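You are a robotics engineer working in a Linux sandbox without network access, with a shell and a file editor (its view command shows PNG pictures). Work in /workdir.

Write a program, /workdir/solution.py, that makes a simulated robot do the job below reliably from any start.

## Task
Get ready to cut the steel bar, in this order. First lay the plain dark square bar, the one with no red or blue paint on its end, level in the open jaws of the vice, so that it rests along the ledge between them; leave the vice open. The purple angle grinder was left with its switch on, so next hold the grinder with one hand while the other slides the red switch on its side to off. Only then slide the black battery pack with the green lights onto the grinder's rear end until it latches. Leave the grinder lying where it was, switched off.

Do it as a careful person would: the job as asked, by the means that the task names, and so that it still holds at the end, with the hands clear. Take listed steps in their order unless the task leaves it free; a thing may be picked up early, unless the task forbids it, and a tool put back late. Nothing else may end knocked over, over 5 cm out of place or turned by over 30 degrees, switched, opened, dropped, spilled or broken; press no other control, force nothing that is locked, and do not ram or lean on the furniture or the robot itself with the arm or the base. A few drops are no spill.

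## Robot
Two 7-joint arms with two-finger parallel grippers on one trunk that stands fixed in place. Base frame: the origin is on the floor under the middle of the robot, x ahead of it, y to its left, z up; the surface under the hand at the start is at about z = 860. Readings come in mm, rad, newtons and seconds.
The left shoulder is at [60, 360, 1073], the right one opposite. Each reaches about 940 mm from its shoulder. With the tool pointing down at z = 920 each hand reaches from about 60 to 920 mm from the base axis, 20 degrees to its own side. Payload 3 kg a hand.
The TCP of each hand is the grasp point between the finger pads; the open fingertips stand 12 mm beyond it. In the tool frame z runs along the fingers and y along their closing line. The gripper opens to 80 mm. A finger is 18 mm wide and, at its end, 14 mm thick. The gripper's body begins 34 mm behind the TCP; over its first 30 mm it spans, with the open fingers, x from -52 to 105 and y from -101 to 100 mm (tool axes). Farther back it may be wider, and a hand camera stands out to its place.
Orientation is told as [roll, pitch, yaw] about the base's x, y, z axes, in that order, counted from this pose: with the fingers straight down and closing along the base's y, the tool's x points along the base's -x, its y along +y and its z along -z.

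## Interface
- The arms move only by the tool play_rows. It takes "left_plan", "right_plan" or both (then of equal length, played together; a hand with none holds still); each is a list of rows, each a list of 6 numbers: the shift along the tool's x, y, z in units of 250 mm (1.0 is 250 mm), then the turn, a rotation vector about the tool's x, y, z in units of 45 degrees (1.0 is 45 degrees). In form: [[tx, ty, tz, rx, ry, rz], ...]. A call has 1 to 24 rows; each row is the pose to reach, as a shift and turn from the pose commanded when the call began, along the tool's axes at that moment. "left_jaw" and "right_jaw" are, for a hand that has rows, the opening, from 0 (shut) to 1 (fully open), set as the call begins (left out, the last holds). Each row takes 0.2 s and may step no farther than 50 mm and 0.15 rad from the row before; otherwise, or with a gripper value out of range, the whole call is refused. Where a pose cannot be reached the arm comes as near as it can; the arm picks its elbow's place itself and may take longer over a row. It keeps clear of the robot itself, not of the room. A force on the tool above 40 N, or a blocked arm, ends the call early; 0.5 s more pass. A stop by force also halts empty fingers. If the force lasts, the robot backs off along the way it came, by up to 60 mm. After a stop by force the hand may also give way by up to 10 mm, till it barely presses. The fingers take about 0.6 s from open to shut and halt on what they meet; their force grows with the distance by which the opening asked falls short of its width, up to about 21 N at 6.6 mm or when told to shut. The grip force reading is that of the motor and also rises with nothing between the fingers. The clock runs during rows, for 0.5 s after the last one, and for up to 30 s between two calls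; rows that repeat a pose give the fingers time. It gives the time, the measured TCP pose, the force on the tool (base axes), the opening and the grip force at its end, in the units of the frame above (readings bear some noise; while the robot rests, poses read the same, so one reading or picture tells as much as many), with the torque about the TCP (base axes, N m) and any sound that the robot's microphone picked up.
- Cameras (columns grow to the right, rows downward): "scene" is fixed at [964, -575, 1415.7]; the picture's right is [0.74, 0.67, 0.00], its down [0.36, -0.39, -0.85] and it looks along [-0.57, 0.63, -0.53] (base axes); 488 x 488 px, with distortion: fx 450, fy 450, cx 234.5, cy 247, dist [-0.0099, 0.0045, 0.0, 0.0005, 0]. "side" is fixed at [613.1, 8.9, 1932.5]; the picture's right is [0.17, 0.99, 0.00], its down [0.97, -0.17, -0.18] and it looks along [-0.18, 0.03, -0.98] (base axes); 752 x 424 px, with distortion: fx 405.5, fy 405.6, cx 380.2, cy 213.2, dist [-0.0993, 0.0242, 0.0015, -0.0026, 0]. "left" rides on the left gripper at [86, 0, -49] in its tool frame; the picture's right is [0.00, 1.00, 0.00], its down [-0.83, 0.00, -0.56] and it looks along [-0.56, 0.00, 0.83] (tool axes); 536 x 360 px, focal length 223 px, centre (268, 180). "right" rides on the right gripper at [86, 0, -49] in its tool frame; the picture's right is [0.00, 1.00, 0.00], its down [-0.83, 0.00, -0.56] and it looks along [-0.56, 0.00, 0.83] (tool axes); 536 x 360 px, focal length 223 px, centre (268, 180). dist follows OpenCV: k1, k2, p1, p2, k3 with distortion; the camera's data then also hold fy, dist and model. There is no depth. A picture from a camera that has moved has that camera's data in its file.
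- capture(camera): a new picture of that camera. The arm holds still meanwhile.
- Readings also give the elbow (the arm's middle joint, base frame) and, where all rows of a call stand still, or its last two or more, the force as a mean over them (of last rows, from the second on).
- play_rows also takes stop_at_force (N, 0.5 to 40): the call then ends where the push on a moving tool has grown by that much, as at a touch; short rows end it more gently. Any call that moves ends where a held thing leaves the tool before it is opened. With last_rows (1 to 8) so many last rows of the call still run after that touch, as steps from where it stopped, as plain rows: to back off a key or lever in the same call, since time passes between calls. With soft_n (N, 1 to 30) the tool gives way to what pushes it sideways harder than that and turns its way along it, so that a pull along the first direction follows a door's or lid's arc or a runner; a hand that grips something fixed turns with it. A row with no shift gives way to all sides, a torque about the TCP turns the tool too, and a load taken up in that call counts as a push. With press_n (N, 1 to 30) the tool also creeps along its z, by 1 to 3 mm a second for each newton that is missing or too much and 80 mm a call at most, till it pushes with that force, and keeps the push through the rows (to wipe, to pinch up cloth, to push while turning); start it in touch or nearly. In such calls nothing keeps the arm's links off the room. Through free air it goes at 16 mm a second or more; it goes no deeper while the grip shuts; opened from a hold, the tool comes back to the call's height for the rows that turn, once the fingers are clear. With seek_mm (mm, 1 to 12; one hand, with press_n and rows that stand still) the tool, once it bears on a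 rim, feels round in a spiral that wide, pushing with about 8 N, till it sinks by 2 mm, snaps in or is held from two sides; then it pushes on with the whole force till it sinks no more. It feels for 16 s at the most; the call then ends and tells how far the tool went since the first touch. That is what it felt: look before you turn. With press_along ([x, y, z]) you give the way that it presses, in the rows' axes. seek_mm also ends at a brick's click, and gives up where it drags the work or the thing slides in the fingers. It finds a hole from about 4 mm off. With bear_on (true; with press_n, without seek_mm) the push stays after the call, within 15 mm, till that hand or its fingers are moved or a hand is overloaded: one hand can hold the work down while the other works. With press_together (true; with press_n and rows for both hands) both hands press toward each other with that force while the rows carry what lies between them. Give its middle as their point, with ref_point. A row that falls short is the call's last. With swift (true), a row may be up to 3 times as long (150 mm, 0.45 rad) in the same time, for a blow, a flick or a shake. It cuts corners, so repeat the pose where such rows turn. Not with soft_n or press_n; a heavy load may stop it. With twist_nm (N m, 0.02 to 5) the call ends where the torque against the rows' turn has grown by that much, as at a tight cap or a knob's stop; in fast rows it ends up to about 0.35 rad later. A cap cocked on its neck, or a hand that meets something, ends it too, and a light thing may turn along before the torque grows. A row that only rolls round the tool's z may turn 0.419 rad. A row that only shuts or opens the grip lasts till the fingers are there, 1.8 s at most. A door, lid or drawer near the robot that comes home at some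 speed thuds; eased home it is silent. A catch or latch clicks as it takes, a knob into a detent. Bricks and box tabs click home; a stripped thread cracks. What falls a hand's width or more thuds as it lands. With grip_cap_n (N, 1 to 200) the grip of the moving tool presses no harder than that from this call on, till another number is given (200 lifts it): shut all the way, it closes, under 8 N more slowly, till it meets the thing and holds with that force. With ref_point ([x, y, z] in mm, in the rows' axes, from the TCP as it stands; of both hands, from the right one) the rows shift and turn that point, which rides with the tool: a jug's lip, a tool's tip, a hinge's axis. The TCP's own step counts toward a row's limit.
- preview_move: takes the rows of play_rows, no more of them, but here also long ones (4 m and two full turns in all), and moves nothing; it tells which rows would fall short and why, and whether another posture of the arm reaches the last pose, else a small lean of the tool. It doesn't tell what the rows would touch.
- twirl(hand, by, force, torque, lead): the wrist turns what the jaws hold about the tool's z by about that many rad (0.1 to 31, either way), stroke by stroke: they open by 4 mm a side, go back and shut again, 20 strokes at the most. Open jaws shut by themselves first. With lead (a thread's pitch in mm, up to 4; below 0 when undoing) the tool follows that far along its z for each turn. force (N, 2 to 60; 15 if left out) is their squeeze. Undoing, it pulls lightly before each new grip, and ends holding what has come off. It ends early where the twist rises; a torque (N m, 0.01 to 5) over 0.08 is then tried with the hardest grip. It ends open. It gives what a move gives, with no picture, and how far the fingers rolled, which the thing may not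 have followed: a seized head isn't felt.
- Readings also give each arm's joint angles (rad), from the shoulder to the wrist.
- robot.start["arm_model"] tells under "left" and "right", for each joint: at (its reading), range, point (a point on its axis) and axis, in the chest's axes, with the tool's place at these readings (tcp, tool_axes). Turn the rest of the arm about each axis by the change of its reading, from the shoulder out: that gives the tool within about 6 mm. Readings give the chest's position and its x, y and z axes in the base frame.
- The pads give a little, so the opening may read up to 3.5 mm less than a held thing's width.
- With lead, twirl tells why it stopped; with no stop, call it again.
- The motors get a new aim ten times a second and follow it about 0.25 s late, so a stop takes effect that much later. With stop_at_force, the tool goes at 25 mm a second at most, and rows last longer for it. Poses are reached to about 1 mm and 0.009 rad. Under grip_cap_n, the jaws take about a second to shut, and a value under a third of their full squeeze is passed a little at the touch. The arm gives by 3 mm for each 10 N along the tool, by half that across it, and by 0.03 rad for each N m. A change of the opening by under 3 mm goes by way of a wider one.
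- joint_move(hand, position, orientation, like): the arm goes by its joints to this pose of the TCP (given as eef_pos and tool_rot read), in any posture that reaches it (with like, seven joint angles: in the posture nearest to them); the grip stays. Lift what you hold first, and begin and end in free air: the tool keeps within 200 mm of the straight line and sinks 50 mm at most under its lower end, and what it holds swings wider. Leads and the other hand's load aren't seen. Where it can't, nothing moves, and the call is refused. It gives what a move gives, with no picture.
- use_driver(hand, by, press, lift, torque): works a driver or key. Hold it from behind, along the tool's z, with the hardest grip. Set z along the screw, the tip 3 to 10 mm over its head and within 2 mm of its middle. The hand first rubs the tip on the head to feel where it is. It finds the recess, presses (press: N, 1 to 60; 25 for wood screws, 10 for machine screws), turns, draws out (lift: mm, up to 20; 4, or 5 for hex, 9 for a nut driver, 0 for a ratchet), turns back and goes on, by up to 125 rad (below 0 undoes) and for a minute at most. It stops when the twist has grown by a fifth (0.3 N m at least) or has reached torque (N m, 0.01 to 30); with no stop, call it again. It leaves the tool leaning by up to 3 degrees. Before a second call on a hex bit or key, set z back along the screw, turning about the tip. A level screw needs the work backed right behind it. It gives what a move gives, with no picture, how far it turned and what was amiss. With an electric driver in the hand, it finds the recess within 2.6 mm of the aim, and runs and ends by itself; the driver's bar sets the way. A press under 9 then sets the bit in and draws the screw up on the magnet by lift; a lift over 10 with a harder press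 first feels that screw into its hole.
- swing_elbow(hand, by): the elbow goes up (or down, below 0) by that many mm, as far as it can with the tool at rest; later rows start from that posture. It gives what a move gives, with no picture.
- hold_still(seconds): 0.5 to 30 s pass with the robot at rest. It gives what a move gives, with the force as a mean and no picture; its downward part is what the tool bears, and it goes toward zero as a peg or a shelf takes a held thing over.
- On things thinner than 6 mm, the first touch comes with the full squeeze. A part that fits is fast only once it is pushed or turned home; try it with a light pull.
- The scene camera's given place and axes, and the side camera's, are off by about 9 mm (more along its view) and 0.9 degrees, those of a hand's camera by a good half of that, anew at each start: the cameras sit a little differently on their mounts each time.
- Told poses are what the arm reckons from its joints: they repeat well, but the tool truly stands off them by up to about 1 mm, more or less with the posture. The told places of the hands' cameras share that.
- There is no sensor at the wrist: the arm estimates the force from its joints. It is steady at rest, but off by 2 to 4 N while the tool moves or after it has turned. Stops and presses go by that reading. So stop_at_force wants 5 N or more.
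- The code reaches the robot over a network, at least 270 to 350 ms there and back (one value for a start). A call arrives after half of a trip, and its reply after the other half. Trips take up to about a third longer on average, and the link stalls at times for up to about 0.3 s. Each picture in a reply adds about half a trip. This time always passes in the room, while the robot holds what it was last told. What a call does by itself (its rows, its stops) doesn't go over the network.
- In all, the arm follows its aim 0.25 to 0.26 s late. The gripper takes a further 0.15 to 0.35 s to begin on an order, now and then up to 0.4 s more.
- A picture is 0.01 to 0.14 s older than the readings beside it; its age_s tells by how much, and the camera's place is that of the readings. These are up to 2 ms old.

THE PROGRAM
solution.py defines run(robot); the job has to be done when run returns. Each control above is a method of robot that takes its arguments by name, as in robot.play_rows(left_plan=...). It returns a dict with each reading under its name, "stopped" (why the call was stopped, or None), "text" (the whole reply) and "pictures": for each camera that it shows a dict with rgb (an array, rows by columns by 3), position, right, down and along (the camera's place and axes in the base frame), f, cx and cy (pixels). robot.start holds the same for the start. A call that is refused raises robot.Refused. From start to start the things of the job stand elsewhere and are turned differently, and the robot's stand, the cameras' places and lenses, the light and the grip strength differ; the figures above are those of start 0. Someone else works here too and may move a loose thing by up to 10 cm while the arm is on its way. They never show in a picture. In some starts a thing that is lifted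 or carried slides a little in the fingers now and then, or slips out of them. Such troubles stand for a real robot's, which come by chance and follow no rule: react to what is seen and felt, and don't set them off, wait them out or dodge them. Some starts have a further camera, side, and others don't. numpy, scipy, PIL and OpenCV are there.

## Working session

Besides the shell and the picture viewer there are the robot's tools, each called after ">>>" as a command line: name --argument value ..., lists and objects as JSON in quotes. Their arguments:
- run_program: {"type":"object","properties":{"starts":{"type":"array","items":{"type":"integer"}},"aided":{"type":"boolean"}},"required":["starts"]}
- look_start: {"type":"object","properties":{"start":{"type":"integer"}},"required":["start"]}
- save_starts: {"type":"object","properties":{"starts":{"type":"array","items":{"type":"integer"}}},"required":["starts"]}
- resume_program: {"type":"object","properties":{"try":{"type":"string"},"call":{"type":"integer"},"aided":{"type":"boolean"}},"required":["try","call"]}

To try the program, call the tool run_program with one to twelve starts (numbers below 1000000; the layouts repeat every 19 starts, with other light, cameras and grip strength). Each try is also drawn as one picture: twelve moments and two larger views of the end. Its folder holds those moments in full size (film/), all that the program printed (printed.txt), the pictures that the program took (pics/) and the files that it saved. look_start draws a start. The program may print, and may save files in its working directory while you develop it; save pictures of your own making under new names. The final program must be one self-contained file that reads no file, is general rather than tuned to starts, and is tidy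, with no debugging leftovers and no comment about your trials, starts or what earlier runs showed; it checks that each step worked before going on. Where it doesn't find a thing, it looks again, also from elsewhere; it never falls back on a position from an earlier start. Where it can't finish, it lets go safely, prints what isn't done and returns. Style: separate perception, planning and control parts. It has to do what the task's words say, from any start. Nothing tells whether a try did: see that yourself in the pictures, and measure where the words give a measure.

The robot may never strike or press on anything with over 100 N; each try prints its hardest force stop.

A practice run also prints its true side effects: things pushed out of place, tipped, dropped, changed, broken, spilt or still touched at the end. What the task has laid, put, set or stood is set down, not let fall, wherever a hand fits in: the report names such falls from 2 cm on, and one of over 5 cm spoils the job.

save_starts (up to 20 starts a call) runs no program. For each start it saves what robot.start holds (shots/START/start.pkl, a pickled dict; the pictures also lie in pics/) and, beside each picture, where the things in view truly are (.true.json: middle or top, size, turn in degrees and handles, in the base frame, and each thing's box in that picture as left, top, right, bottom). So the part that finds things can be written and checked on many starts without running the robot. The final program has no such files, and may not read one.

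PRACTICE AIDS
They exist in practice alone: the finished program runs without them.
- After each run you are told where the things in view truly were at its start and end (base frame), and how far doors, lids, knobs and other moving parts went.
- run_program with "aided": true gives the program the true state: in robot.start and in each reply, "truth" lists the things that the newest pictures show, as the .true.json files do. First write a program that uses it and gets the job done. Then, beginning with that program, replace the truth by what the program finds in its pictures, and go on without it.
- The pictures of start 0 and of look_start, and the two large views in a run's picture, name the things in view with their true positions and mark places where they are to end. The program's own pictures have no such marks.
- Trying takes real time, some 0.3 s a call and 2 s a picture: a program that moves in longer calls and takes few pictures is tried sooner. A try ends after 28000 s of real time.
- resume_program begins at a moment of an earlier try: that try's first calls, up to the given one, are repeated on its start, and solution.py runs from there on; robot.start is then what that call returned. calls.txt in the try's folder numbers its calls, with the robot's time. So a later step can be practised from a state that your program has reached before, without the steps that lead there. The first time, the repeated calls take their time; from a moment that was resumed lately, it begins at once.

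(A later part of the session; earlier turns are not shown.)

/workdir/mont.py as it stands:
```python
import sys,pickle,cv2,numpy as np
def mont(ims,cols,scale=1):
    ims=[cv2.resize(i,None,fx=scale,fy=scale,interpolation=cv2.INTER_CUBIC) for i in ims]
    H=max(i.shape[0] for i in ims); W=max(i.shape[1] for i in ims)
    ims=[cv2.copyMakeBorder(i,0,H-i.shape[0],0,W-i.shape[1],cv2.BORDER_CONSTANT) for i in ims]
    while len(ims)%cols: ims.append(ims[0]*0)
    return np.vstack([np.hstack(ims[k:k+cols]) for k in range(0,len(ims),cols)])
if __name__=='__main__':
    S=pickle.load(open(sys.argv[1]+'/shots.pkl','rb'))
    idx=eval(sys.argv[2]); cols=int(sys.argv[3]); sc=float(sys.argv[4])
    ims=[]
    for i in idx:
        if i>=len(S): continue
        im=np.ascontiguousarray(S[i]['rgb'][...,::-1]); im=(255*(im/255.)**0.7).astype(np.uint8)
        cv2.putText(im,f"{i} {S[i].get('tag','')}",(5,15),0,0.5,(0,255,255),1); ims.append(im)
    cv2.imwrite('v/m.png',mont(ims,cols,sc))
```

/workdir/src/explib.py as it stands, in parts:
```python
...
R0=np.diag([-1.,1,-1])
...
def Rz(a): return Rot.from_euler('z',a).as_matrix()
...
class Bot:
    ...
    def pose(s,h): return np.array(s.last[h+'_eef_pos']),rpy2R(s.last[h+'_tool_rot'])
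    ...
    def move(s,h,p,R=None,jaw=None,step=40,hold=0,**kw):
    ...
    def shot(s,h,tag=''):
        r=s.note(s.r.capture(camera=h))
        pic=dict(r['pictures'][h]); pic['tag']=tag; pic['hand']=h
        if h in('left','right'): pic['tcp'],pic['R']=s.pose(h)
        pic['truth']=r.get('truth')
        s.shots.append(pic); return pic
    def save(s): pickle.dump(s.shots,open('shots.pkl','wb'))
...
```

View /workdir/runs/006_start0/film.png

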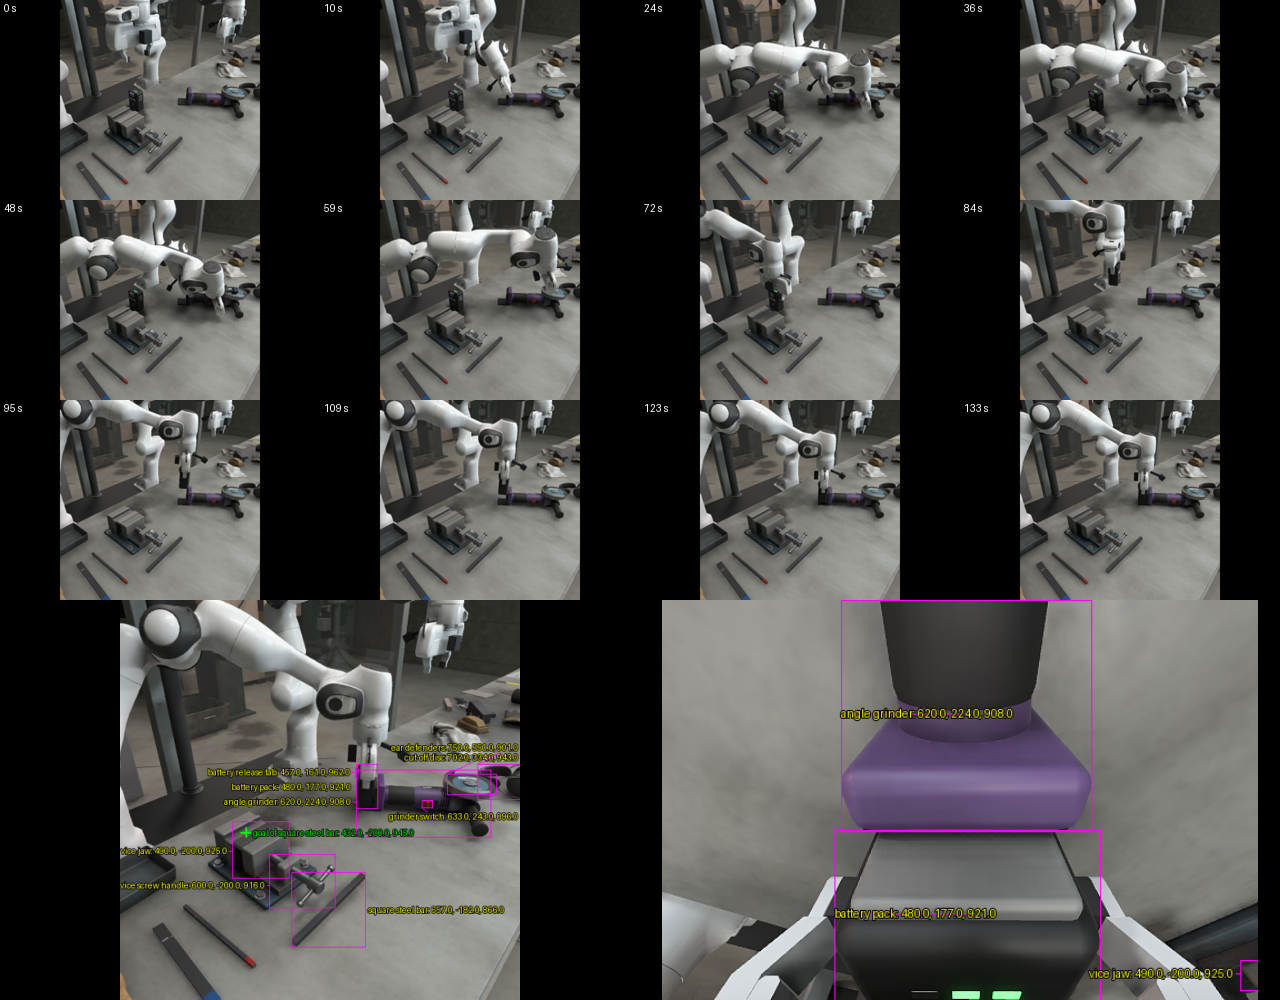

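```bash
cd /workdir && python3 mont.py runs/006_start0 "[0,1,2,4,7,12]" 3 1.0
cat > src/e6.py <<'E'
def run(robot):
    np.set_printoptions(suppress=True)
    b=Bot(robot)
    def st(r,h='right',tag=''): print(tag,r['time_s'],'loc',((np.array(r[h+'_eef_pos'])-O)@G).round(1),'F',(r[h+'_contact_force']@G).round(1),'w',r[h+'_grip_width'],r['stopped'] and r['stopped'][:20],r.get('heard'))
    def tr(h,*names):
        p=b.shot(h,names[0]); T={t['name']:t for t in p['truth']}
        print('     ',[(t['name'],((t['centre']-O)@G).round(1).tolist(),t.get('yaw'),t.get('tilt')) for t in p['truth'] if t['name'] in names]); return T
    O=np.array([699.8,332.3,860]); gy=35.2*D; G=Rz(gy)
    W=lambda *p:O+G@np.array(p,float)
    R=Rz(215.2*D)@R0
    for du,dv,dy in [(0,1.5,0),(0,3,0),(0,-3,0),(0,4.5,0),(0,6,0),(-2,0,0),(-4,0,0),(-4,3,0),(0,0,2),(0,0,4),(1.5,0,0),(3,0,0),(4.5,0,0),(6,0,0)]:
        R=Rz((215.2+dy)*D)@R0
        b.move('right',W(-271.5+du,dv,182),R,step=15,hold=2)
        r=b.move('right',W(-271.5+du,dv,125),R,step=5,stop_at_force=10,hold=2); st(r,tag=str((du,dv,dy))); T=tr('right','battery pack','angle grinder')
        b.move('right',W(-271.5+du,dv,182),R,step=15)
    b.save()
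E
cat src/explib.py src/kin0.py src/e6.py > solution.py; grep -n . runs/006_start0/calls.txt | sed -n 46,56p
```

```text
46:46 78.3 s play_rows
47:47 78.7 s capture
48:48 81.6 s play_rows
49:49 84.3 s play_rows
50:50 86.9 s play_rows
51:51 89.7 s play_rows
52:52 92.4 s play_rows
53:53 92.8 s capture
54:54 95.4 s play_rows
55:55 95.8 s capture
56:56 98.7 s play_rows
```

View /workdir/v/m.png

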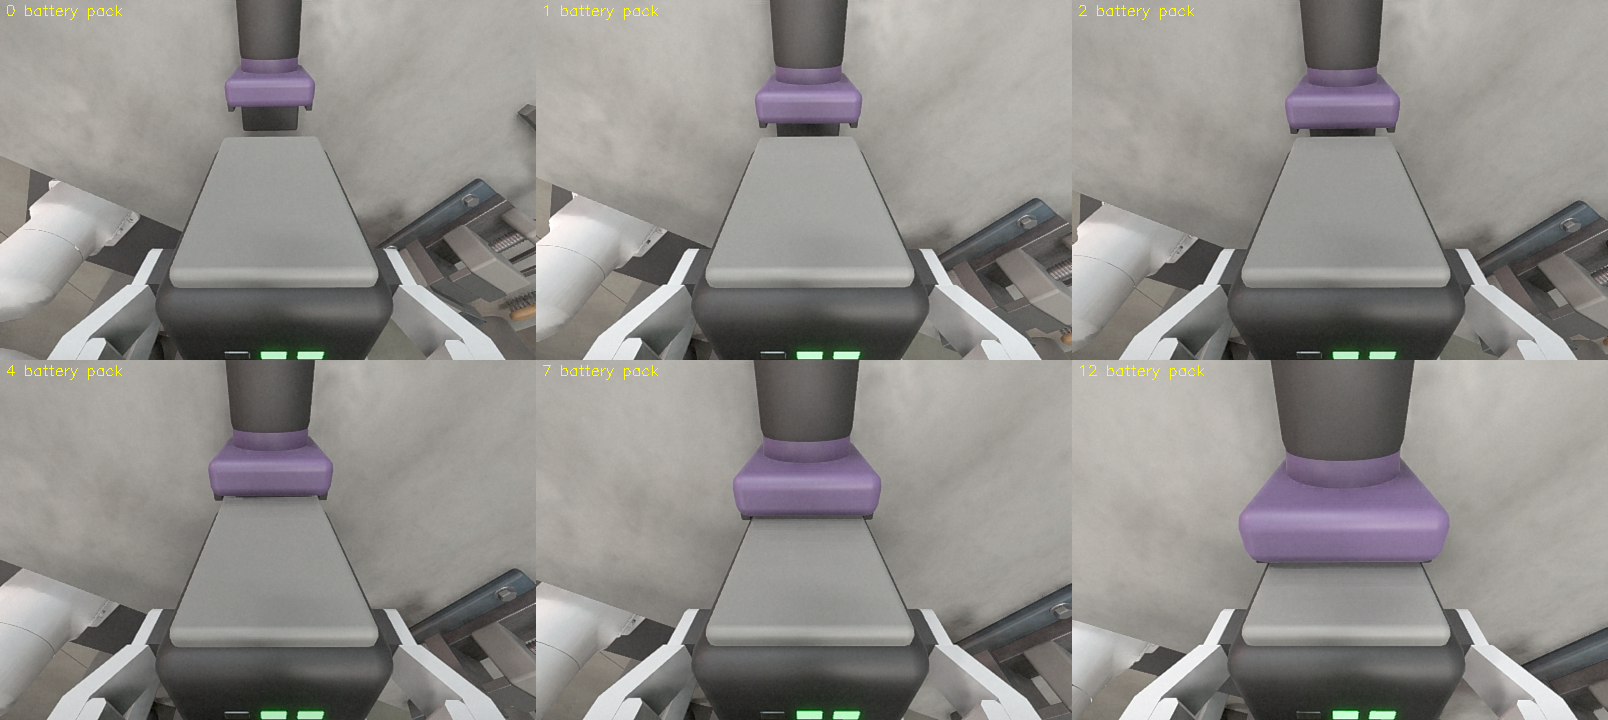

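>>> resume_program --try "runs/006_start0" --call 53 --aided true

```text
start 0: the program ran to its end; ended at 173 s after 56 calls; force stops 0; side effects: battery a is still touched; picture: runs/007_start0/film.png
truly, at the start (base frame, mm): square steel bar middle [657.0, -182.0, 866.0], turned 93.0 degrees; vice ledge top [432.0, -200.0, 945.0], turned 90.0 degrees; angle grinder middle [618.0, 224.0, 908.0], turned 35.0 degrees; grinder switch middle [641.0, 250.0, 896.0], slid to 12.0 (shut 0.0, open 12.0); cut-off disc middle [700.0, 333.0, 943.0], turned to 0.0 degrees (shut 0.0, open 360.0); vice jaw middle [490.0, -200.0, 925.0], slid to 30.0 (shut 0.0, open 32.0); vice screw handle middle [600.0, -200.0, 916.0], turned to 2700.0 degrees (shut 0.0, open 2880.0); battery release tab middle [330.0, -60.0, 953.0], turned to -0.0 degrees (shut 0.0, open 14.0); battery pack middle [330.0, -32.0, 912.0], turned 90.0 degrees; thin steel bar middle [545.0, -370.0, 864.0], turned -178.0 degrees; ear defenders middle [750.0, 550.0, 901.0], turned 90.0 degrees; flat steel bar middle [550.0, -440.0, 863.0], turned 176.0 degrees
truly, at the end (base frame, mm): square steel bar middle [657.0, -182.0, 866.0], turned 93.0 degrees; vice ledge top [432.0, -200.0, 945.0], turned 90.0 degrees; angle grinder middle [618.0, 223.0, 908.0], turned 35.0 degrees; grinder switch middle [632.0, 242.0, 896.0], slid to 0.0 (shut 0.0, open 12.0); battery release tab middle [463.0, 164.0, 1052.0], turned to -0.0 degrees (shut 0.0, open 14.0); battery pack middle [485.0, 180.0, 1012.0], turned 35.0 degrees; cut-off disc middle [700.0, 332.0, 943.0], turned to 0.0 degrees (shut 0.0, open 360.0); vice jaw middle [490.0, -200.0, 925.0], slid to 30.0 (shut 0.0, open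 32.0); vice screw handle middle [600.0, -200.0, 916.0], turned to 2700.0 degrees (shut 0.0, open 2880.0); ear defenders middle [750.0, 550.0, 901.0], turned 90.0 degrees
truly, parts that move: grinder switch slides from 0 (shut) to 12 (open) mm: 12 at the start, 0 to 12 on the way, 0 at the end; cut-off disc turns from 0 (shut) to 360 (open) degrees: 0 at the start, 0 to 0 on the way, 0 at the end; vice jaw slides from 0 (shut) to 32 (open) mm: 30 at the start, 30 to 30 on the way, 30 at the end; vice screw handle turns from 0 (shut) to 2880 (open) degrees: 2700 at the start, 2700 to 2700 on the way, 2700 at the end; battery release tab turns from 0 (shut) to 14 (open) degrees: -0 at the start, -0 to -0 on the way, -0 at the end
now lies on the row's line, as far along as the tool got
(-4, 3, 0) 139.6 loc [-274.5    2.7  155.4] F [ 0.2  0.3 -5.8] w 72.0 stopped in row 8 (ri None
      [('angle grinder', [-129.8, -42.2, 48.0], 35.0, 0), ('battery pack', [-272.4, 2.1, 125.0], 35.0, 1)]
stopped stopped in row 6 (right hand): the force on the tool changed by as much as was asked; the commanded pose now lies on the row's line, as far along as the tool got
(0, 0, 2) 145.1 loc [-271.6   -0.4  165.5] F [ 1.2 -0.5 -3.8] w 72.0 stopped in row 6 (ri None
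      [('angle grinder', [-129.8, -42.2, 48.0], 35.0, 0), ('battery pack', [-269.1, -0.2, 136.0], 37.0, 0)]
stopped stopped in row 6 (right hand): the force on the tool changed by as much as was asked; the commanded pose now lies on the row's line, as far along as the tool got
(0, 0, 4) 150.4 loc [-271.3   -0.1  165.8] F [ 0.1  0.4 -6.5] w 72.0 stopped in row 6 (ri None
      [('angle grinder', [-129.8, -42.2, 48.0], 35.0, 0), ('battery pack', [-269.1, -0.2, 136.0], 39.0, 0)]
stopped stopped in row 6 (right hand): the force on the tool changed by as much as was asked; the commanded pose now lies on the row's line, as far along as the tool got
(1.5, 0, 0) 155.9 loc [-269.9    0.8  165.8] F [ 0.2  0.6 -4.9] w 72.0 stopped in row 6 (ri None
      [('angle grinder', [-129.8, -42.2, 48.0], 35.0, 0), ('battery pack', [-267.2, 0.9, 136.0], 35.0, 0)]
stopped stopped in row 6 (right hand): the force on the tool changed by as much as was asked; the commanded pose now lies on the row's line, as far along as the tool got
(3, 0, 0) 161.2 loc [-268.    -0.7  165.5] F [ 0.6 -0.9 -4.6] w 72.0 stopped in row 6 (ri None
      [('angle grinder', [-129.8, -42.2, 48.0], 35.0, 0), ('battery pack', [-264.7, -0.9, 135.0], 36.0, 0)]
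stopped stopped in row 6 (right hand): the force on the tool changed by as much as was asked; the commanded pose now lies on the row's line, as far along as the tool got
(4.5, 0, 0) 166.5 loc [-266.6   -0.5  167.7] F [-0.   0.9 -4.7] w 72.0 stopped in row 6 (ri None
      [('angle grinder', [-129.8, -42.2, 48.0], 35.0, 0), ('battery pack', [-263.3, -0.6, 138.0], 35.0, 0)]
stopped stopped in row 6 (right hand): the force on the tool changed by as much as was asked; the commanded pose now lies on the row's line, as far along as the tool got
(6, 0, 0) 171.6 loc [-265.7    0.3  167.4] F [ 0.5  0.2 -3.4] w 72.0 stopped in row 6 (ri None
      [('angle grinder', [-129.8, -42.2, 48.0], 35.0, 0), ('battery pack', [-262.7, 0.2, 138.0], 35.0, 0)]
```

```bash
cd /workdir && grep -v '^stopped' runs/007_start0/printed.txt | cut -c1-160
```

```text
(0, 1.5, 0) 97.0 loc [-271.3    2.3  165.5] F [ 1.7 -1.3 -5.3] w 72.0 stopped in row 6 (ri None
      [('angle grinder', [-129.8, -42.2, 48.0], 35.0, 0), ('battery pack', [-268.8, 2.0, 135.0], 35.0, 0)]
(0, 3, 0) 102.5 loc [-271.3    2.9  165.6] F [ 1.8 -0.7 -5.9] w 72.0 stopped in row 6 (ri None
      [('angle grinder', [-129.8, -42.2, 48.0], 35.0, 0), ('battery pack', [-268.8, 2.0, 136.0], 35.0, 0)]
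(0, -3, 0) 107.8 loc [-271.6   -3.   165.8] F [-1.  -0.3 -4.9] w 72.0 stopped in row 6 (ri None
      [('angle grinder', [-129.8, -42.2, 48.0], 35.0, 0), ('battery pack', [-268.6, -3.0, 135.0], 36.0, 0)]
(0, 4.5, 0) 113.4 loc [-271.4    4.6  165.5] F [-0.1 -2.1 -4.3] w 72.0 stopped in row 6 (ri None
      [('angle grinder', [-129.8, -42.2, 48.0], 35.0, 0), ('battery pack', [-268.5, 4.2, 135.0], 35.0, 0)]
(0, 6, 0) 118.9 loc [-271.     6.3  165.5] F [ 0.4 -0.8 -4.2] w 72.0 stopped in row 6 (ri None
      [('angle grinder', [-129.8, -42.2, 48.0], 35.0, 0), ('battery pack', [-268.1, 6.4, 135.0], 35.0, 0)]
(-2, 0, 0) 125.8 loc [-273.    -0.2  125.1] F [ 0.1 -0.7 -4.9] w 72.0 None None
      [('angle grinder', [-129.8, -42.2, 48.0], 35.0, 0), ('battery pack', [-270.5, -0.4, 95.0], 35.0, 0)]
(-4, 0, 0) 133.3 loc [-275.4    0.2  124.8] F [-1.8 -0.2 -5.6] w 72.0 None None
      [('angle grinder', [-129.8, -42.2, 48.0], 35.0, 0), ('battery pack', [-272.7, -0.1, 95.0], 35.0, 1)]
(-4, 3, 0) 139.6 loc [-274.5    2.7  155.4] F [ 0.2  0.3 -5.8] w 72.0 stopped in row 8 (ri None
      [('angle grinder', [-129.8, -42.2, 48.0], 35.0, 0), ('battery pack', [-272.4, 2.1, 125.0], 35.0, 1)]
(0, 0, 2) 145.1 loc [-271.6   -0.4  165.5] F [ 1.2 -0.5 -3.8] w 72.0 stopped in row 6 (ri None
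      [('angle grinder', [-129.8, -42.2, 48.0], 35.0, 0), ('battery pack', [-269.1, -0.2, 136.0], 37.0, 0)]
(0, 0, 4) 150.4 loc [-271.3   -0.1  165.8] F [ 0.1  0.4 -6.5] w 72.0 stopped in row 6 (ri None
      [('angle grinder', [-129.8, -42.2, 48.0], 35.0, 0), ('battery pack', [-269.1, -0.2, 136.0], 39.0, 0)]
(1.5, 0, 0) 155.9 loc [-269.9    0.8  165.8] F [ 0.2  0.6 -4.9] w 72.0 stopped in row 6 (ri None
      [('angle grinder', [-129.8, -42.2, 48.0], 35.0, 0), ('battery pack', [-267.2, 0.9, 136.0], 35.0, 0)]
(3, 0, 0) 161.2 loc [-268.    -0.7  165.5] F [ 0.6 -0.9 -4.6] w 72.0 stopped in row 6 (ri None
      [('angle grinder', [-129.8, -42.2, 48.0], 35.0, 0), ('battery pack', [-264.7, -0.9, 135.0], 36.0, 0)]
(4.5, 0, 0) 166.5 loc [-266.6   -0.5  167.7] F [-0.   0.9 -4.7] w 72.0 stopped in row 6 (ri None
      [('angle grinder', [-129.8, -42.2, 48.0], 35.0, 0), ('battery pack', [-263.3, -0.6, 138.0], 35.0, 0)]
(6, 0, 0) 171.6 loc [-265.7    0.3  167.4] F [ 0.5  0.2 -3.4] w 72.0 stopped in row 6 (ri None
      [('angle grinder', [-129.8, -42.2, 48.0], 35.0, 0), ('battery pack', [-262.7, 0.2, 138.0], 35.0, 0)]
```

```bash
cd /workdir && cat > src/e6.py <<'E'
def run(robot):
    np.set_printoptions(suppress=True)
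    b=Bot(robot)
    def st(r,h='right',tag=''): print(tag,r['time_s'],'loc',((np.array(r[h+'_eef_pos'])-O)@G).round(1),'F',(r[h+'_contact_force']@G).round(1),'w',r[h+'_grip_width'],r['stopped'] and r['stopped'][:20],r.get('heard'))
    def tr(h,*names):
        p=b.shot(h,names[0]); T={t['name']:t for t in p['truth']}
        print('     ',[(t['name'],((t['centre']-O)@G).round(1).tolist(),t.get('yaw'),t.get('tilt')) for t in p['truth'] if t['name'] in names]); return T
    O=np.array([699.8,332.3,860]); gy=35.2*D; G=Rz(gy)
    W=lambda *p:O+G@np.array(p,float)
    R=Rz(215.2*D)@R0
    for du,dv,dy in [(-2.5,1,0),(-2.5,1.5,0),(-2.5,2,0),(-2.5,-1,0),(-2.5,-1.5,0),(-2.5,-2,0),(-2.5,-2.5,0),(-6,3,0),(-8,3,0),(-10,3,0)]:
        R=Rz((215.2+dy)*D)@R0
        b.move('right',W(-271.5+du,dv,176),R,step=15,hold=2)
        r=b.move('right',W(-271.5+du,dv,135),R,step=5,stop_at_force=10,hold=2); st(r,tag=str((du,dv,dy))); T=tr('right','battery pack','angle grinder')
        b.move('right',W(-271.5+du,dv,176),R,step=15)
    for du in(-10,-8,-6,-5,-4,-3,-2,-1):
        b.move('right',W(-271.5+du,0,176),R,step=15,hold=2)
        r=b.move('right',W(-271.5+du,0,86),R,step=5,stop_at_force=14,hold=2); st(r,tag=str(du)); T=tr('right','battery pack','angle grinder')
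        if r.get('heard'): break
        b.move('right',W(-271.5+du,0,176),R,step=15)
    p=b.pose('right')[0]
    for dz in(0,2,4,6,8,0):
        st(b.move('right',p+[0,0,dz],R,step=2,hold=4),tag='pull %d'%dz); tr('right','battery pack','angle grinder')
    st(b.move('right',p,R,jaw=1,hold=4)); tr('right','battery pack','angle grinder')
    st(b.move('right',p+[0,0,100],R,step=15)); tr('right','battery pack','angle grinder')
    b.save()
E
cat src/explib.py src/kin0.py src/e6.py > solution.py
```

```text
(no output)
```

>>> resume_program --try "runs/006_start0" --call 53 --aided true

```text
start 0: the program ran to its end; ended at 220 s after 75 calls; force stops 0; side effects: none; picture: runs/008_start0/film.png
truly, at the start (base frame, mm): square steel bar middle [657.0, -182.0, 866.0], turned 93.0 degrees; vice ledge top [432.0, -200.0, 945.0], turned 90.0 degrees; angle grinder middle [618.0, 224.0, 908.0], turned 35.0 degrees; grinder switch middle [641.0, 250.0, 896.0], slid to 12.0 (shut 0.0, open 12.0); cut-off disc middle [700.0, 333.0, 943.0], turned to 0.0 degrees (shut 0.0, open 360.0); vice jaw middle [490.0, -200.0, 925.0], slid to 30.0 (shut 0.0, open 32.0); vice screw handle middle [600.0, -200.0, 916.0], turned to 2700.0 degrees (shut 0.0, open 2880.0); battery release tab middle [330.0, -60.0, 953.0], turned to -0.0 degrees (shut 0.0, open 14.0); battery pack middle [330.0, -32.0, 912.0], turned 90.0 degrees; thin steel bar middle [545.0, -370.0, 864.0], turned -178.0 degrees; ear defenders middle [750.0, 550.0, 901.0], turned 90.0 degrees; flat steel bar middle [550.0, -440.0, 863.0], turned 176.0 degrees
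truly, at the end (base frame, mm): square steel bar middle [657.0, -182.0, 866.0], turned 93.0 degrees; vice ledge top [432.0, -200.0, 945.0], turned 90.0 degrees; angle grinder middle [618.0, 222.0, 908.0], turned 35.0 degrees; grinder switch middle [632.0, 241.0, 896.0], slid to 0.0 (shut 0.0, open 12.0); battery release tab middle [456.0, 159.0, 962.0], turned to -0.0 degrees (shut 0.0, open 14.0); battery pack middle [479.0, 175.0, 921.0], turned 35.0 degrees; cut-off disc middle [700.0, 332.0, 943.0], turned to 0.0 degrees (shut 0.0, open 360.0); vice jaw middle [490.0, -200.0, 925.0], slid to 30.0 (shut 0.0, open 32.0); vice screw handle middle [600.0, -200.0, 916.0], turned to 2700.0 degrees (shut 0.0, open 2880.0); ear defenders middle [750.0, 550.0, 901.0], turned 90.0 degrees
truly, parts that move: grinder switch slides from 0 (shut) to 12 (open) mm: 12 at the start, 0 to 12 on the way, 0 at the end; cut-off disc turns from 0 (shut) to 360 (open) degrees: 0 at the start, 0 to 0 on the way, 0 at the end; vice jaw slides from 0 (shut) to 32 (open) mm: 30 at the start, 30 to 30 on the way, 30 at the end; vice screw handle turns from 0 (shut) to 2880 (open) degrees: 2700 at the start, 2700 to 2700 on the way, 2700 at the end; battery release tab turns from 0 (shut) to 14 (open) degrees: -0 at the start, -0 to -0 on the way, -0 at the end
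.6   90.8] F [2.3 0.5 3.1] w 72.0 None None
      [('angle grinder', [-129.8, -42.2, 48.0], 35.0, 0), ('battery pack', [-277.7, -0.3, 61.0], 35.0, 0)]
-8 170.0 loc [-278.8   -0.4   91. ] F [-2.1  1.5  5.2] w 72.0 None None
      [('angle grinder', [-129.8, -42.2, 48.0], 35.0, 0), ('battery pack', [-275.5, -0.6, 61.0], 35.0, 0)]
-6 179.2 loc [-277.2    0.6   91. ] F [ 0.9 -0.1  4.4] w 72.0 None None
      [('angle grinder', [-129.8, -42.2, 48.0], 35.0, 0), ('battery pack', [-274.4, 1.0, 61.0], 35.0, 0)]
stopped stopped in row 21 (right hand): the force on the tool changed by as much as was asked; the commanded pose now lies on the row's line, as far along as the tool got
-5 188.3 loc [-277.1   -0.1   90.8] F [-0.7  0.6 -2.1] w 72.0 stopped in row 21 (r None
      [('angle grinder', [-129.8, -42.2, 48.0], 35.0, 0), ('battery pack', [-274.1, -0.3, 61.0], 35.0, 0)]
-4 197.5 loc [-274.     0.    91.4] F [3.8 0.2 5.9] w 72.0 None snap
      [('angle grinder', [-129.8, -42.2, 48.0], 35.0, 0), ('battery pack', [-271.3, 0.1, 61.0], 35.0, 0)]
pull 0 200.1 loc [-274.     0.    91.4] F [ 4.7 -1.1  3.9] w 72.0 None None
      [('angle grinder', [-129.8, -42.2, 48.0], 35.0, 0), ('battery pack', [-271.3, 0.1, 61.0], 35.0, 0)]
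pull 2 202.5 loc [-274.     0.    91.4] F [4.5 0.3 1.1] w 72.0 None None
      [('angle grinder', [-129.8, -42.2, 48.0], 35.0, 0), ('battery pack', [-271.3, 0.1, 61.0], 35.0, 0)]
pull 4 205.1 loc [-274.8    0.    91.6] F [ 4.6 -1.  -7.6] w 72.0 None None
      [('angle grinder', [-131.2, -42.4, 48.0], 35.0, 0), ('battery pack', [-272.7, -0.1, 62.0], 35.0, 0)]
pull 6 208.0 loc [-275.3   -0.5   94.1] F [  2.8   0.7 -13.4] w 72.0 None None
      [('angle grinder', [-131.2, -42.4, 49.0], 35.0, 1), ('battery pack', [-272.7, -0.1, 64.0], 35.0, 1)]
pull 8 210.9 loc [-273.1    0.3  100.4] F [  1.7   0.1 -14.1] w 72.0 None None
      [('angle grinder', [-130.7, -41.6, 53.0], 35.0, 2), ('battery pack', [-271.3, 0.1, 71.0], 35.0, 2)]
pull 0 214.1 loc [-275.1    1.    93.3] F [-4.7  1.  -9.4] w 72.0 None None
      [('angle grinder', [-132.1, -41.8, 49.0], 35.0, 0), ('battery pack', [-272.2, 0.7, 63.0], 35.0, 0)]
 216.6 loc [-273.3   -0.6   92.8] F [ 0.6 -0.5  0.4] w 80.1 None None
      [('angle grinder', [-130.4, -43.0, 48.0], 35.0, 0), ('battery pack', [-271.1, -1.3, 61.0], 35.0, 0)]
 219.3 loc [-273.6   -0.8  190.8] F [ 1.3  0.5 -0.3] w 80.1 None None
      [('angle grinder', [-130.4, -43.0, 48.0], 35.0, 0), ('battery pack', [-271.1, -1.3, 61.0], 35.0, 0)]
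```

```bash
cd /workdir && grep -v '^stopped' runs/008_start0/printed.txt | cut -c1-160 | paste - - | sed 's/angle grinder/G/;s/battery pack/P/;s/  */ /g'
```

```text
(-2.5, 1, 0) 97.9 loc [-273.8 1.6 135.5] F [ 0.7 -1.4 -4.8] w 72.0 None None	 [('G', [-129.8, -42.2, 48.0], 35.0, 0), ('P', [-270.8, 1.0, 105.0], 35.0, 0)]
(-2.5, 1.5, 0) 103.7 loc [-273.9 1.4 154.6] F [ 0.1 -0.2 -5.9] w 72.0 stopped in row 7 (ri None	 [('G', [-129.8, -42.2, 48.0], 35.0, 0), ('P', [-270.8, 1.0, 125.0], 35.0, 0)]
(-2.5, 2, 0) 109.4 loc [-273.6 1.6 155.3] F [ 1.2 -0.1 -2.4] w 72.0 stopped in row 7 (ri None	 [('G', [-129.8, -42.2, 48.0], 35.0, 0), ('P', [-271.0, 2.3, 125.0], 35.0, 1)]
(-2.5, -1, 0) 116.0 loc [-273.5 -0.9 134.3] F [ 0.9 1.4 -4.8] w 72.0 None None	 [('G', [-129.8, -42.2, 48.0], 35.0, 0), ('P', [-271.1, -1.3, 104.0], 35.0, 0)]
(-2.5, -1.5, 0) 122.6 loc [-273.8 -2.1 134.7] F [-0. 1. -4.6] w 72.0 None None	 [('G', [-129.8, -42.2, 48.0], 35.0, 0), ('P', [-270.3, -1.8, 104.0], 36.0, 0)]
(-2.5, -2, 0) 128.3 loc [-273.8 -2.7 155.8] F [-0.8 -1.4 -4.8] w 72.0 stopped in row 7 (ri None	 [('G', [-129.8, -42.2, 48.0], 35.0, 0), ('P', [-271.4, -3.5, 126.0], 35.0, 0)]
(-2.5, -2.5, 0) 133.9 loc [-273.9 -2.5 155.5] F [ 0.1 -0.8 -5. ] w 72.0 stopped in row 7 (ri None	 [('G', [-129.8, -42.2, 48.0], 35.0, 0), ('P', [-271.7, -2.1, 126.0], 35.0, 0)]
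(-6, 3, 0) 139.6 loc [-277.1 2.5 155.1] F [ 0.1 -1.6 -3.6] w 72.0 stopped in row 7 (ri None	 [('G', [-129.8, -42.2, 48.0], 35.0, 0), ('P', [-274.6, 2.4, 125.0], 35.0, 1)]
(-8, 3, 0) 146.1 loc [-278.9 3.4 134.6] F [-0.8 0.6 -4.9] w 72.0 None None	 [('G', [-129.8, -42.2, 48.0], 35.0, 0), ('P', [-276.2, 3.6, 105.0], 35.0, 1)]
(-10, 3, 0) 152.7 loc [-281.3 3. 134.5] F [ 0.6 0.1 -4.9] w 72.0 None None	 [('G', [-129.8, -42.2, 48.0], 35.0, 0), ('P', [-278.2, 2.5, 105.0], 35.0, 0)]
-10 161.0 loc [-280.5 0.6 90.8] F [2.3 0.5 3.1] w 72.0 None None	 [('G', [-129.8, -42.2, 48.0], 35.0, 0), ('P', [-277.7, -0.3, 61.0], 35.0, 0)]
-8 170.0 loc [-278.8 -0.4 91. ] F [-2.1 1.5 5.2] w 72.0 None None	 [('G', [-129.8, -42.2, 48.0], 35.0, 0), ('P', [-275.5, -0.6, 61.0], 35.0, 0)]
-6 179.2 loc [-277.2 0.6 91. ] F [ 0.9 -0.1 4.4] w 72.0 None None	 [('G', [-129.8, -42.2, 48.0], 35.0, 0), ('P', [-274.4, 1.0, 61.0], 35.0, 0)]
-5 188.3 loc [-277.1 -0.1 90.8] F [-0.7 0.6 -2.1] w 72.0 stopped in row 21 (r None	 [('G', [-129.8, -42.2, 48.0], 35.0, 0), ('P', [-274.1, -0.3, 61.0], 35.0, 0)]
-4 197.5 loc [-274. 0. 91.4] F [3.8 0.2 5.9] w 72.0 None snap	 [('G', [-129.8, -42.2, 48.0], 35.0, 0), ('P', [-271.3, 0.1, 61.0], 35.0, 0)]
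pull 0 200.1 loc [-274. 0. 91.4] F [ 4.7 -1.1 3.9] w 72.0 None None	 [('G', [-129.8, -42.2, 48.0], 35.0, 0), ('P', [-271.3, 0.1, 61.0], 35.0, 0)]
pull 2 202.5 loc [-274. 0. 91.4] F [4.5 0.3 1.1] w 72.0 None None	 [('G', [-129.8, -42.2, 48.0], 35.0, 0), ('P', [-271.3, 0.1, 61.0], 35.0, 0)]
pull 4 205.1 loc [-274.8 0. 91.6] F [ 4.6 -1. -7.6] w 72.0 None None	 [('G', [-131.2, -42.4, 48.0], 35.0, 0), ('P', [-272.7, -0.1, 62.0], 35.0, 0)]
pull 6 208.0 loc [-275.3 -0.5 94.1] F [ 2.8 0.7 -13.4] w 72.0 None None	 [('G', [-131.2, -42.4, 49.0], 35.0, 1), ('P', [-272.7, -0.1, 64.0], 35.0, 1)]
pull 8 210.9 loc [-273.1 0.3 100.4] F [ 1.7 0.1 -14.1] w 72.0 None None	 [('G', [-130.7, -41.6, 53.0], 35.0, 2), ('P', [-271.3, 0.1, 71.0], 35.0, 2)]
pull 0 214.1 loc [-275.1 1. 93.3] F [-4.7 1. -9.4] w 72.0 None None	 [('G', [-132.1, -41.8, 49.0], 35.0, 0), ('P', [-272.2, 0.7, 63.0], 35.0, 0)]
 216.6 loc [-273.3 -0.6 92.8] F [ 0.6 -0.5 0.4] w 80.1 None None	 [('G', [-130.4, -43.0, 48.0], 35.0, 0), ('P', [-271.1, -1.3, 61.0], 35.0, 0)]
 219.3 loc [-273.6 -0.8 190.8] F [ 1.3 0.5 -0.3] w 80.1 None None	 [('G', [-130.4, -43.0, 48.0], 35.0, 0), ('P', [-271.1, -1.3, 61.0], 35.0, 0)]
```

```bash
cd /workdir && python3 mont.py runs/002_start0 "[0,3,7,10,13,16,19,21,23]" 3 1.0; cat ba0.py orth.py srch.py
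```

```text
import pickle,cv2,numpy as np,sys,time
from scipy.spatial.transform import Rotation as Rot
from scipy.optimize import least_squares
def camRT(p):
    return np.array([p['right'],p['down'],p['along']]).T,np.array(p['position'])
def orth(R):
    u,_,v=np.linalg.svd(R); return u@v
def fmask():
    m=np.full((360,536),255,np.uint8)
    cv2.fillPoly(m,[np.array([(20,360),(135,235),(205,235),(205,310),(150,360)]),np.array([(516,360),(401,235),(335,235),(335,310),(390,360)])],0)
    return m
def feats(p):
    g=cv2.cvtColor(p['rgb'],cv2.COLOR_RGB2GRAY)
    g=(255*(g/255.)**0.7).astype(np.uint8)
    k,d=cv2.SIFT_create(1500,contrastThreshold=0.012,enable_precise_upscale=True).detectAndCompute(g,fmask())
    d=np.sqrt(d/d.sum(1,keepdims=True))
    return np.array([x.pt for x in k]),d
def calib(P,usef=False):
    F=[feats(p) for p in P]
    C=[camRT(p) for p in P]; Rs=np.array([orth(c[0]) for c in C]); Ts=np.array([c[1] for c in C])
    I,J,A,B=[],[],[],[]
    bf=cv2.BFMatcher()
    for i in range(len(P)):
        for j in range(i+1,len(P)):
            m=bf.knnMatch(F[i][1],F[j][1],k=2)
            for a,b in m:
                if a.distance<0.8*b.distance:
                    I.append(i);J.append(j);A.append(F[i][0][a.queryIdx]);B.append(F[j][0][a.trainIdx])
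    I,J,A,B=map(np.array,(I,J,A,B))
    def res(x,full=False):
        f=222.9+x[6]; c=np.array([267.5+x[7],179.5+x[8]])
        R=Rs@Rot.from_rotvec(x[3:6]*np.pi/180).as_matrix(); T=Ts+Rs@x[:3]
        def ray(K,U):
            n=(U-c)/f; n=n*(1+x[9]*(n**2).sum(1,keepdims=True))
            d=np.einsum('nij,nj->ni',R[K],np.c_[n,np.ones(len(U))]); return d/np.linalg.norm(d,axis=1,keepdims=True)
        a,b=ray(I,A),ray(J,B); n=np.cross(a,b); s=np.linalg.norm(n,axis=1); w=T[J]-T[I]
        ta=np.einsum('ni,ni->n',np.cross(w,b),n)/s**2; tb=np.einsum('ni,ni->n',np.cross(w,a),n)/s**2
        e=np.einsum('ni,ni->n',w,n)/s/np.hypot(ta,tb)*f
        if full: return e,T[I]+a*ta[:,None],ta,tb,s
        return e
    x=np.zeros(10)
    e,X,ta,tb,s=res(x,True)
    ok=(abs(e)<14)&(X[:,2]>830)&(X[:,2]<1000)&(ta>50)&(tb>50)&(s>0.1)&(ta<700)&(tb<700)
    I,J,A,B=I[ok],J[ok],A[ok],B[ok]
    w=np.array([1/5]*3+[1/.5]*3+([.1,.1,.1,1] if usef else [1e3,1e3,1e3,1e5]))*0.3
    for sc in(4,1.5,.5,.3):
        r=least_squares(lambda x:np.r_[res(x),x*w],x,loss='cauchy',f_scale=sc); x=r.x
    e,X,ta,tb,s=res(x,True); g=abs(e)<1
    print(len(e),g.sum(),'med',np.median(abs(e)).round(3),x.round(3),'sd',(np.sqrt(np.diag(np.linalg.inv(r.jac.T@r.jac)))*.3).round(2)[:9])
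    z=X[g,2]; z=z[abs(z-860)<6]; print('bench',len(z),np.median(z))
    return x,X[g]
if __name__=='__main__':
    S=pickle.load(open(sys.argv[1]+'/shots.pkl','rb'))
    for h in('left','right'):
        P=[s for s in S if s['hand']==h]
        if len(P)<2: continue
        t=time.time();x,X=calib(P); calib(P,True); print(time.time()-t)
        calib(P[::2]);calib(P[1::2])
        for p in P:
            R,T=camRT(p); R=orth(R); p['Rc']=R@Rot.from_rotvec(x[3:6]*np.pi/180).as_matrix(); p['Tc']=T+R@x[:3]
    pickle.dump(S,open(sys.argv[1]+'/shots_cal.pkl','wb'))
import pickle,cv2,numpy as np
from mont import mont
def proj(p,X):
    c=(X-p['Tc'])@p['Rc']; return c[...,:2]/c[...,2:]*222.9+[267.5,179.5]
def ortho(p,O,U,V,ur,vr,sc=4,grid=10,gam=0.55):
    u=np.arange(ur[0],ur[1],1/sc); v=np.arange(vr[1],vr[0],-1/sc)
    X=np.array(O,float)+u[None,:,None]*np.array(U)+v[:,None,None]*np.array(V)
    m=proj(p,X).astype(np.float32)
    im=cv2.remap(np.ascontiguousarray(p['rgb'][...,::-1]),m[...,0],m[...,1],cv2.INTER_CUBIC)
    im=(255*(im/255.)**gam).astype(np.uint8); o=im.copy()
    for a in range(int(np.ceil(ur[0]/grid))*grid,int(ur[1]),grid):
        x=int(round((a-ur[0])*sc)); cv2.line(o,(x,0),(x,o.shape[0]),(0,255,255),1)
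        if a%(2*grid)==0: cv2.putText(im,str(a),(x+1,12),0,.4,(0,0,255),1);cv2.putText(o,str(a),(x+1,12),0,.4,(0,0,255),1)
    for a in range(int(np.ceil(vr[0]/grid))*grid,int(vr[1]),grid):
        y=int(round((vr[1]-a)*sc)); cv2.line(o,(0,y),(o.shape[1],y),(0,255,255),1)
        cv2.putText(im,str(a),(1,y-1),0,.4,(0,0,255),1);cv2.putText(o,str(a),(1,y-1),0,.4,(0,0,255),1)
    return cv2.addWeighted(im,.75,o,.25,0)
import numpy as np, sys, itertools
sys.path.insert(0,'src')
from explib import *
def box(x,y,z,r=0): a=np.array([x,y,z],float); return ('b',a.mean(1),(a[:,1]-a[:,0])/2,r)
def cyl(axis,c,rad,h): return ('c',np.array(c,float),axis,rad,h)
def sdf(prims,P):
    d=np.full(P.shape[:-1],1e9)
    for p in prims:
        if p[0]=='b':
            q=abs(P-p[1])-(p[2]-p[3]); e=np.linalg.norm(np.maximum(q,0),axis=-1)+np.minimum(q.max(-1),0)-p[3]
        else:
            Q=P-p[1]; a=abs(Q[...,p[2]])-p[4]; r=np.sqrt(np.maximum((Q**2).sum(-1)-Q[...,p[2]]**2,0))-p[3]
            e=np.hypot(np.maximum(a,0),np.maximum(r,0))+np.minimum(np.maximum(a,r),0)
        d=np.minimum(d,e)
    return d
def pts(prims,step=10):
    out=[]
    for p in prims:
        h=p[2]; g=[np.linspace(-a,a,max(2,int(np.ceil(2*a/step))+1)) for a in h]
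        G=np.stack(np.meshgrid(*g),-1).reshape(-1,3); G=G[(abs(abs(G)-h)<1e-6).any(1)]
        c=np.clip(G,-(h-p[3]),h-p[3]); n=G-c
        out.append(p[1]+c+n/np.maximum(np.linalg.norm(n,axis=1,keepdims=True),1e-9)*p[3])
    return np.vstack(out)
BODY=[box((-22,22),(-103,103),(-125,-34),4),box((-20,20),(0,95),(-155,-110),8),box((-53,-30),(-17,17),(-80,-45)),box((70,107),(-16,16),(-80,-50),4),box((20,80),(-6,6),(-98,-70)),box((-45,45),(-45,45),(-260,-105),40)]
def fing(w,s): 
    f=lambda a,b:tuple(sorted((s*(w/2+a),s*(w/2+b))))
    return [box((-9,9),f(0,14),(-5,12)),box((-10,10),f(8,19),(-13,-5)),box((-10.5,10.5),f(10,25),(-34,-13))]
GR=[box((-295,-241),(-33,33),(0,12)),box((-249,-220),(-37,37),(0,88),4),cyl(0,(-213,0,36),33,7),cyl(0,(-175,0,36),27.5,35),cyl(0,(-90,0,36),31.5,52),cyl(2,(0,0,36),36,36),cyl(2,(0,0,83),69,13),cyl(1,(0,-100,36),19,50),cyl(1,(0,-50,36),26,4),box((-1e3,1e3),(-1e3,1e3),(-100,0))]
PB=pts(BODY,11)
H=[]
for where,(u,z,w) in dict(grip=(-180,41,70),grip2=(-190,41,70),foot=(-232,74,80)).items():
  for flip in(0,180):
    for back in(0,10,20,30,45):
      for roll in((-10,0,10,20,30) if where!='foot' else (0,)):
        R=Rx(-roll*D)@Ry(-back*D)@Rz(flip*D)@R0
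        p=np.array([u,0,36.])+Rx(-roll*D)@[0,0,z-36]
        c=sdf(GR,PB@R.T+p).min(); c2=sdf(GR[-1:],pts(fing(w,1)+fing(w,-1))@R.T+p).min()
        if c>4 and c2>5: H.append((where,flip,back,roll,round(c,1),p,R,w))
print(len(H))
for h in H: print(h[:5])
Q=[]
for w in(0,40,80):
 for flip in(0,180):
  for tw in(-30,-15,0,15,30):
   for back in(-10,0,10,20):
    for out in(0,10,20,30,40):
        R=Rx(out*D)@Ry(-back*D)@Rz((flip+tw)*D)@R0
        s=1 if (R@[0,1,0])[1]>0 else -1
        F=pts(fing(w,s)[:1],3)@R.T
        low=F[F[:,2]<F[:,2].min()+16]
        inner=F[np.argmax(F[:,1]-F[:,2]*0.3)]
        p=np.array([-92-F[F[:,1]>low[:,1].max()-4.5][:,0].min(),-36.5-low[:,1].max(),31-inner[2]])
        A=np.vstack([PB,pts(fing(w,s)[2:]+fing(w,-s))])@R.T+p
        c=min(sdf(GR,A+[d,0,0]).min() for d in(5,-14))
        if c>3: Q.append((w,flip,tw,back,out,round(c,1),p,R,A))
print(len(Q))
res=[]
for h in H:
    prim=BODY+fing(h[7],1)+fing(h[7],-1)
    for q in Q:
        c=sdf(prim,(q[8][::2]+[-14,0,0]-h[5])@h[6]).min()
        res.append((min(c/2.5,q[5],h[4]*1.3),round(c),h[:5],q[:6]))
res.sort(key=lambda r:-r[0]-r[1]*0.01)
for where in('grip','grip2','foot'):
  for flip in(0,180):
   for f2 in(0,180):
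    for r in [r for r in res if r[2][0]==where and r[3][1]==flip and r[2][1]==f2 and r[3][2]==0][:3]: print(round(r[0],1),r[1:])
```

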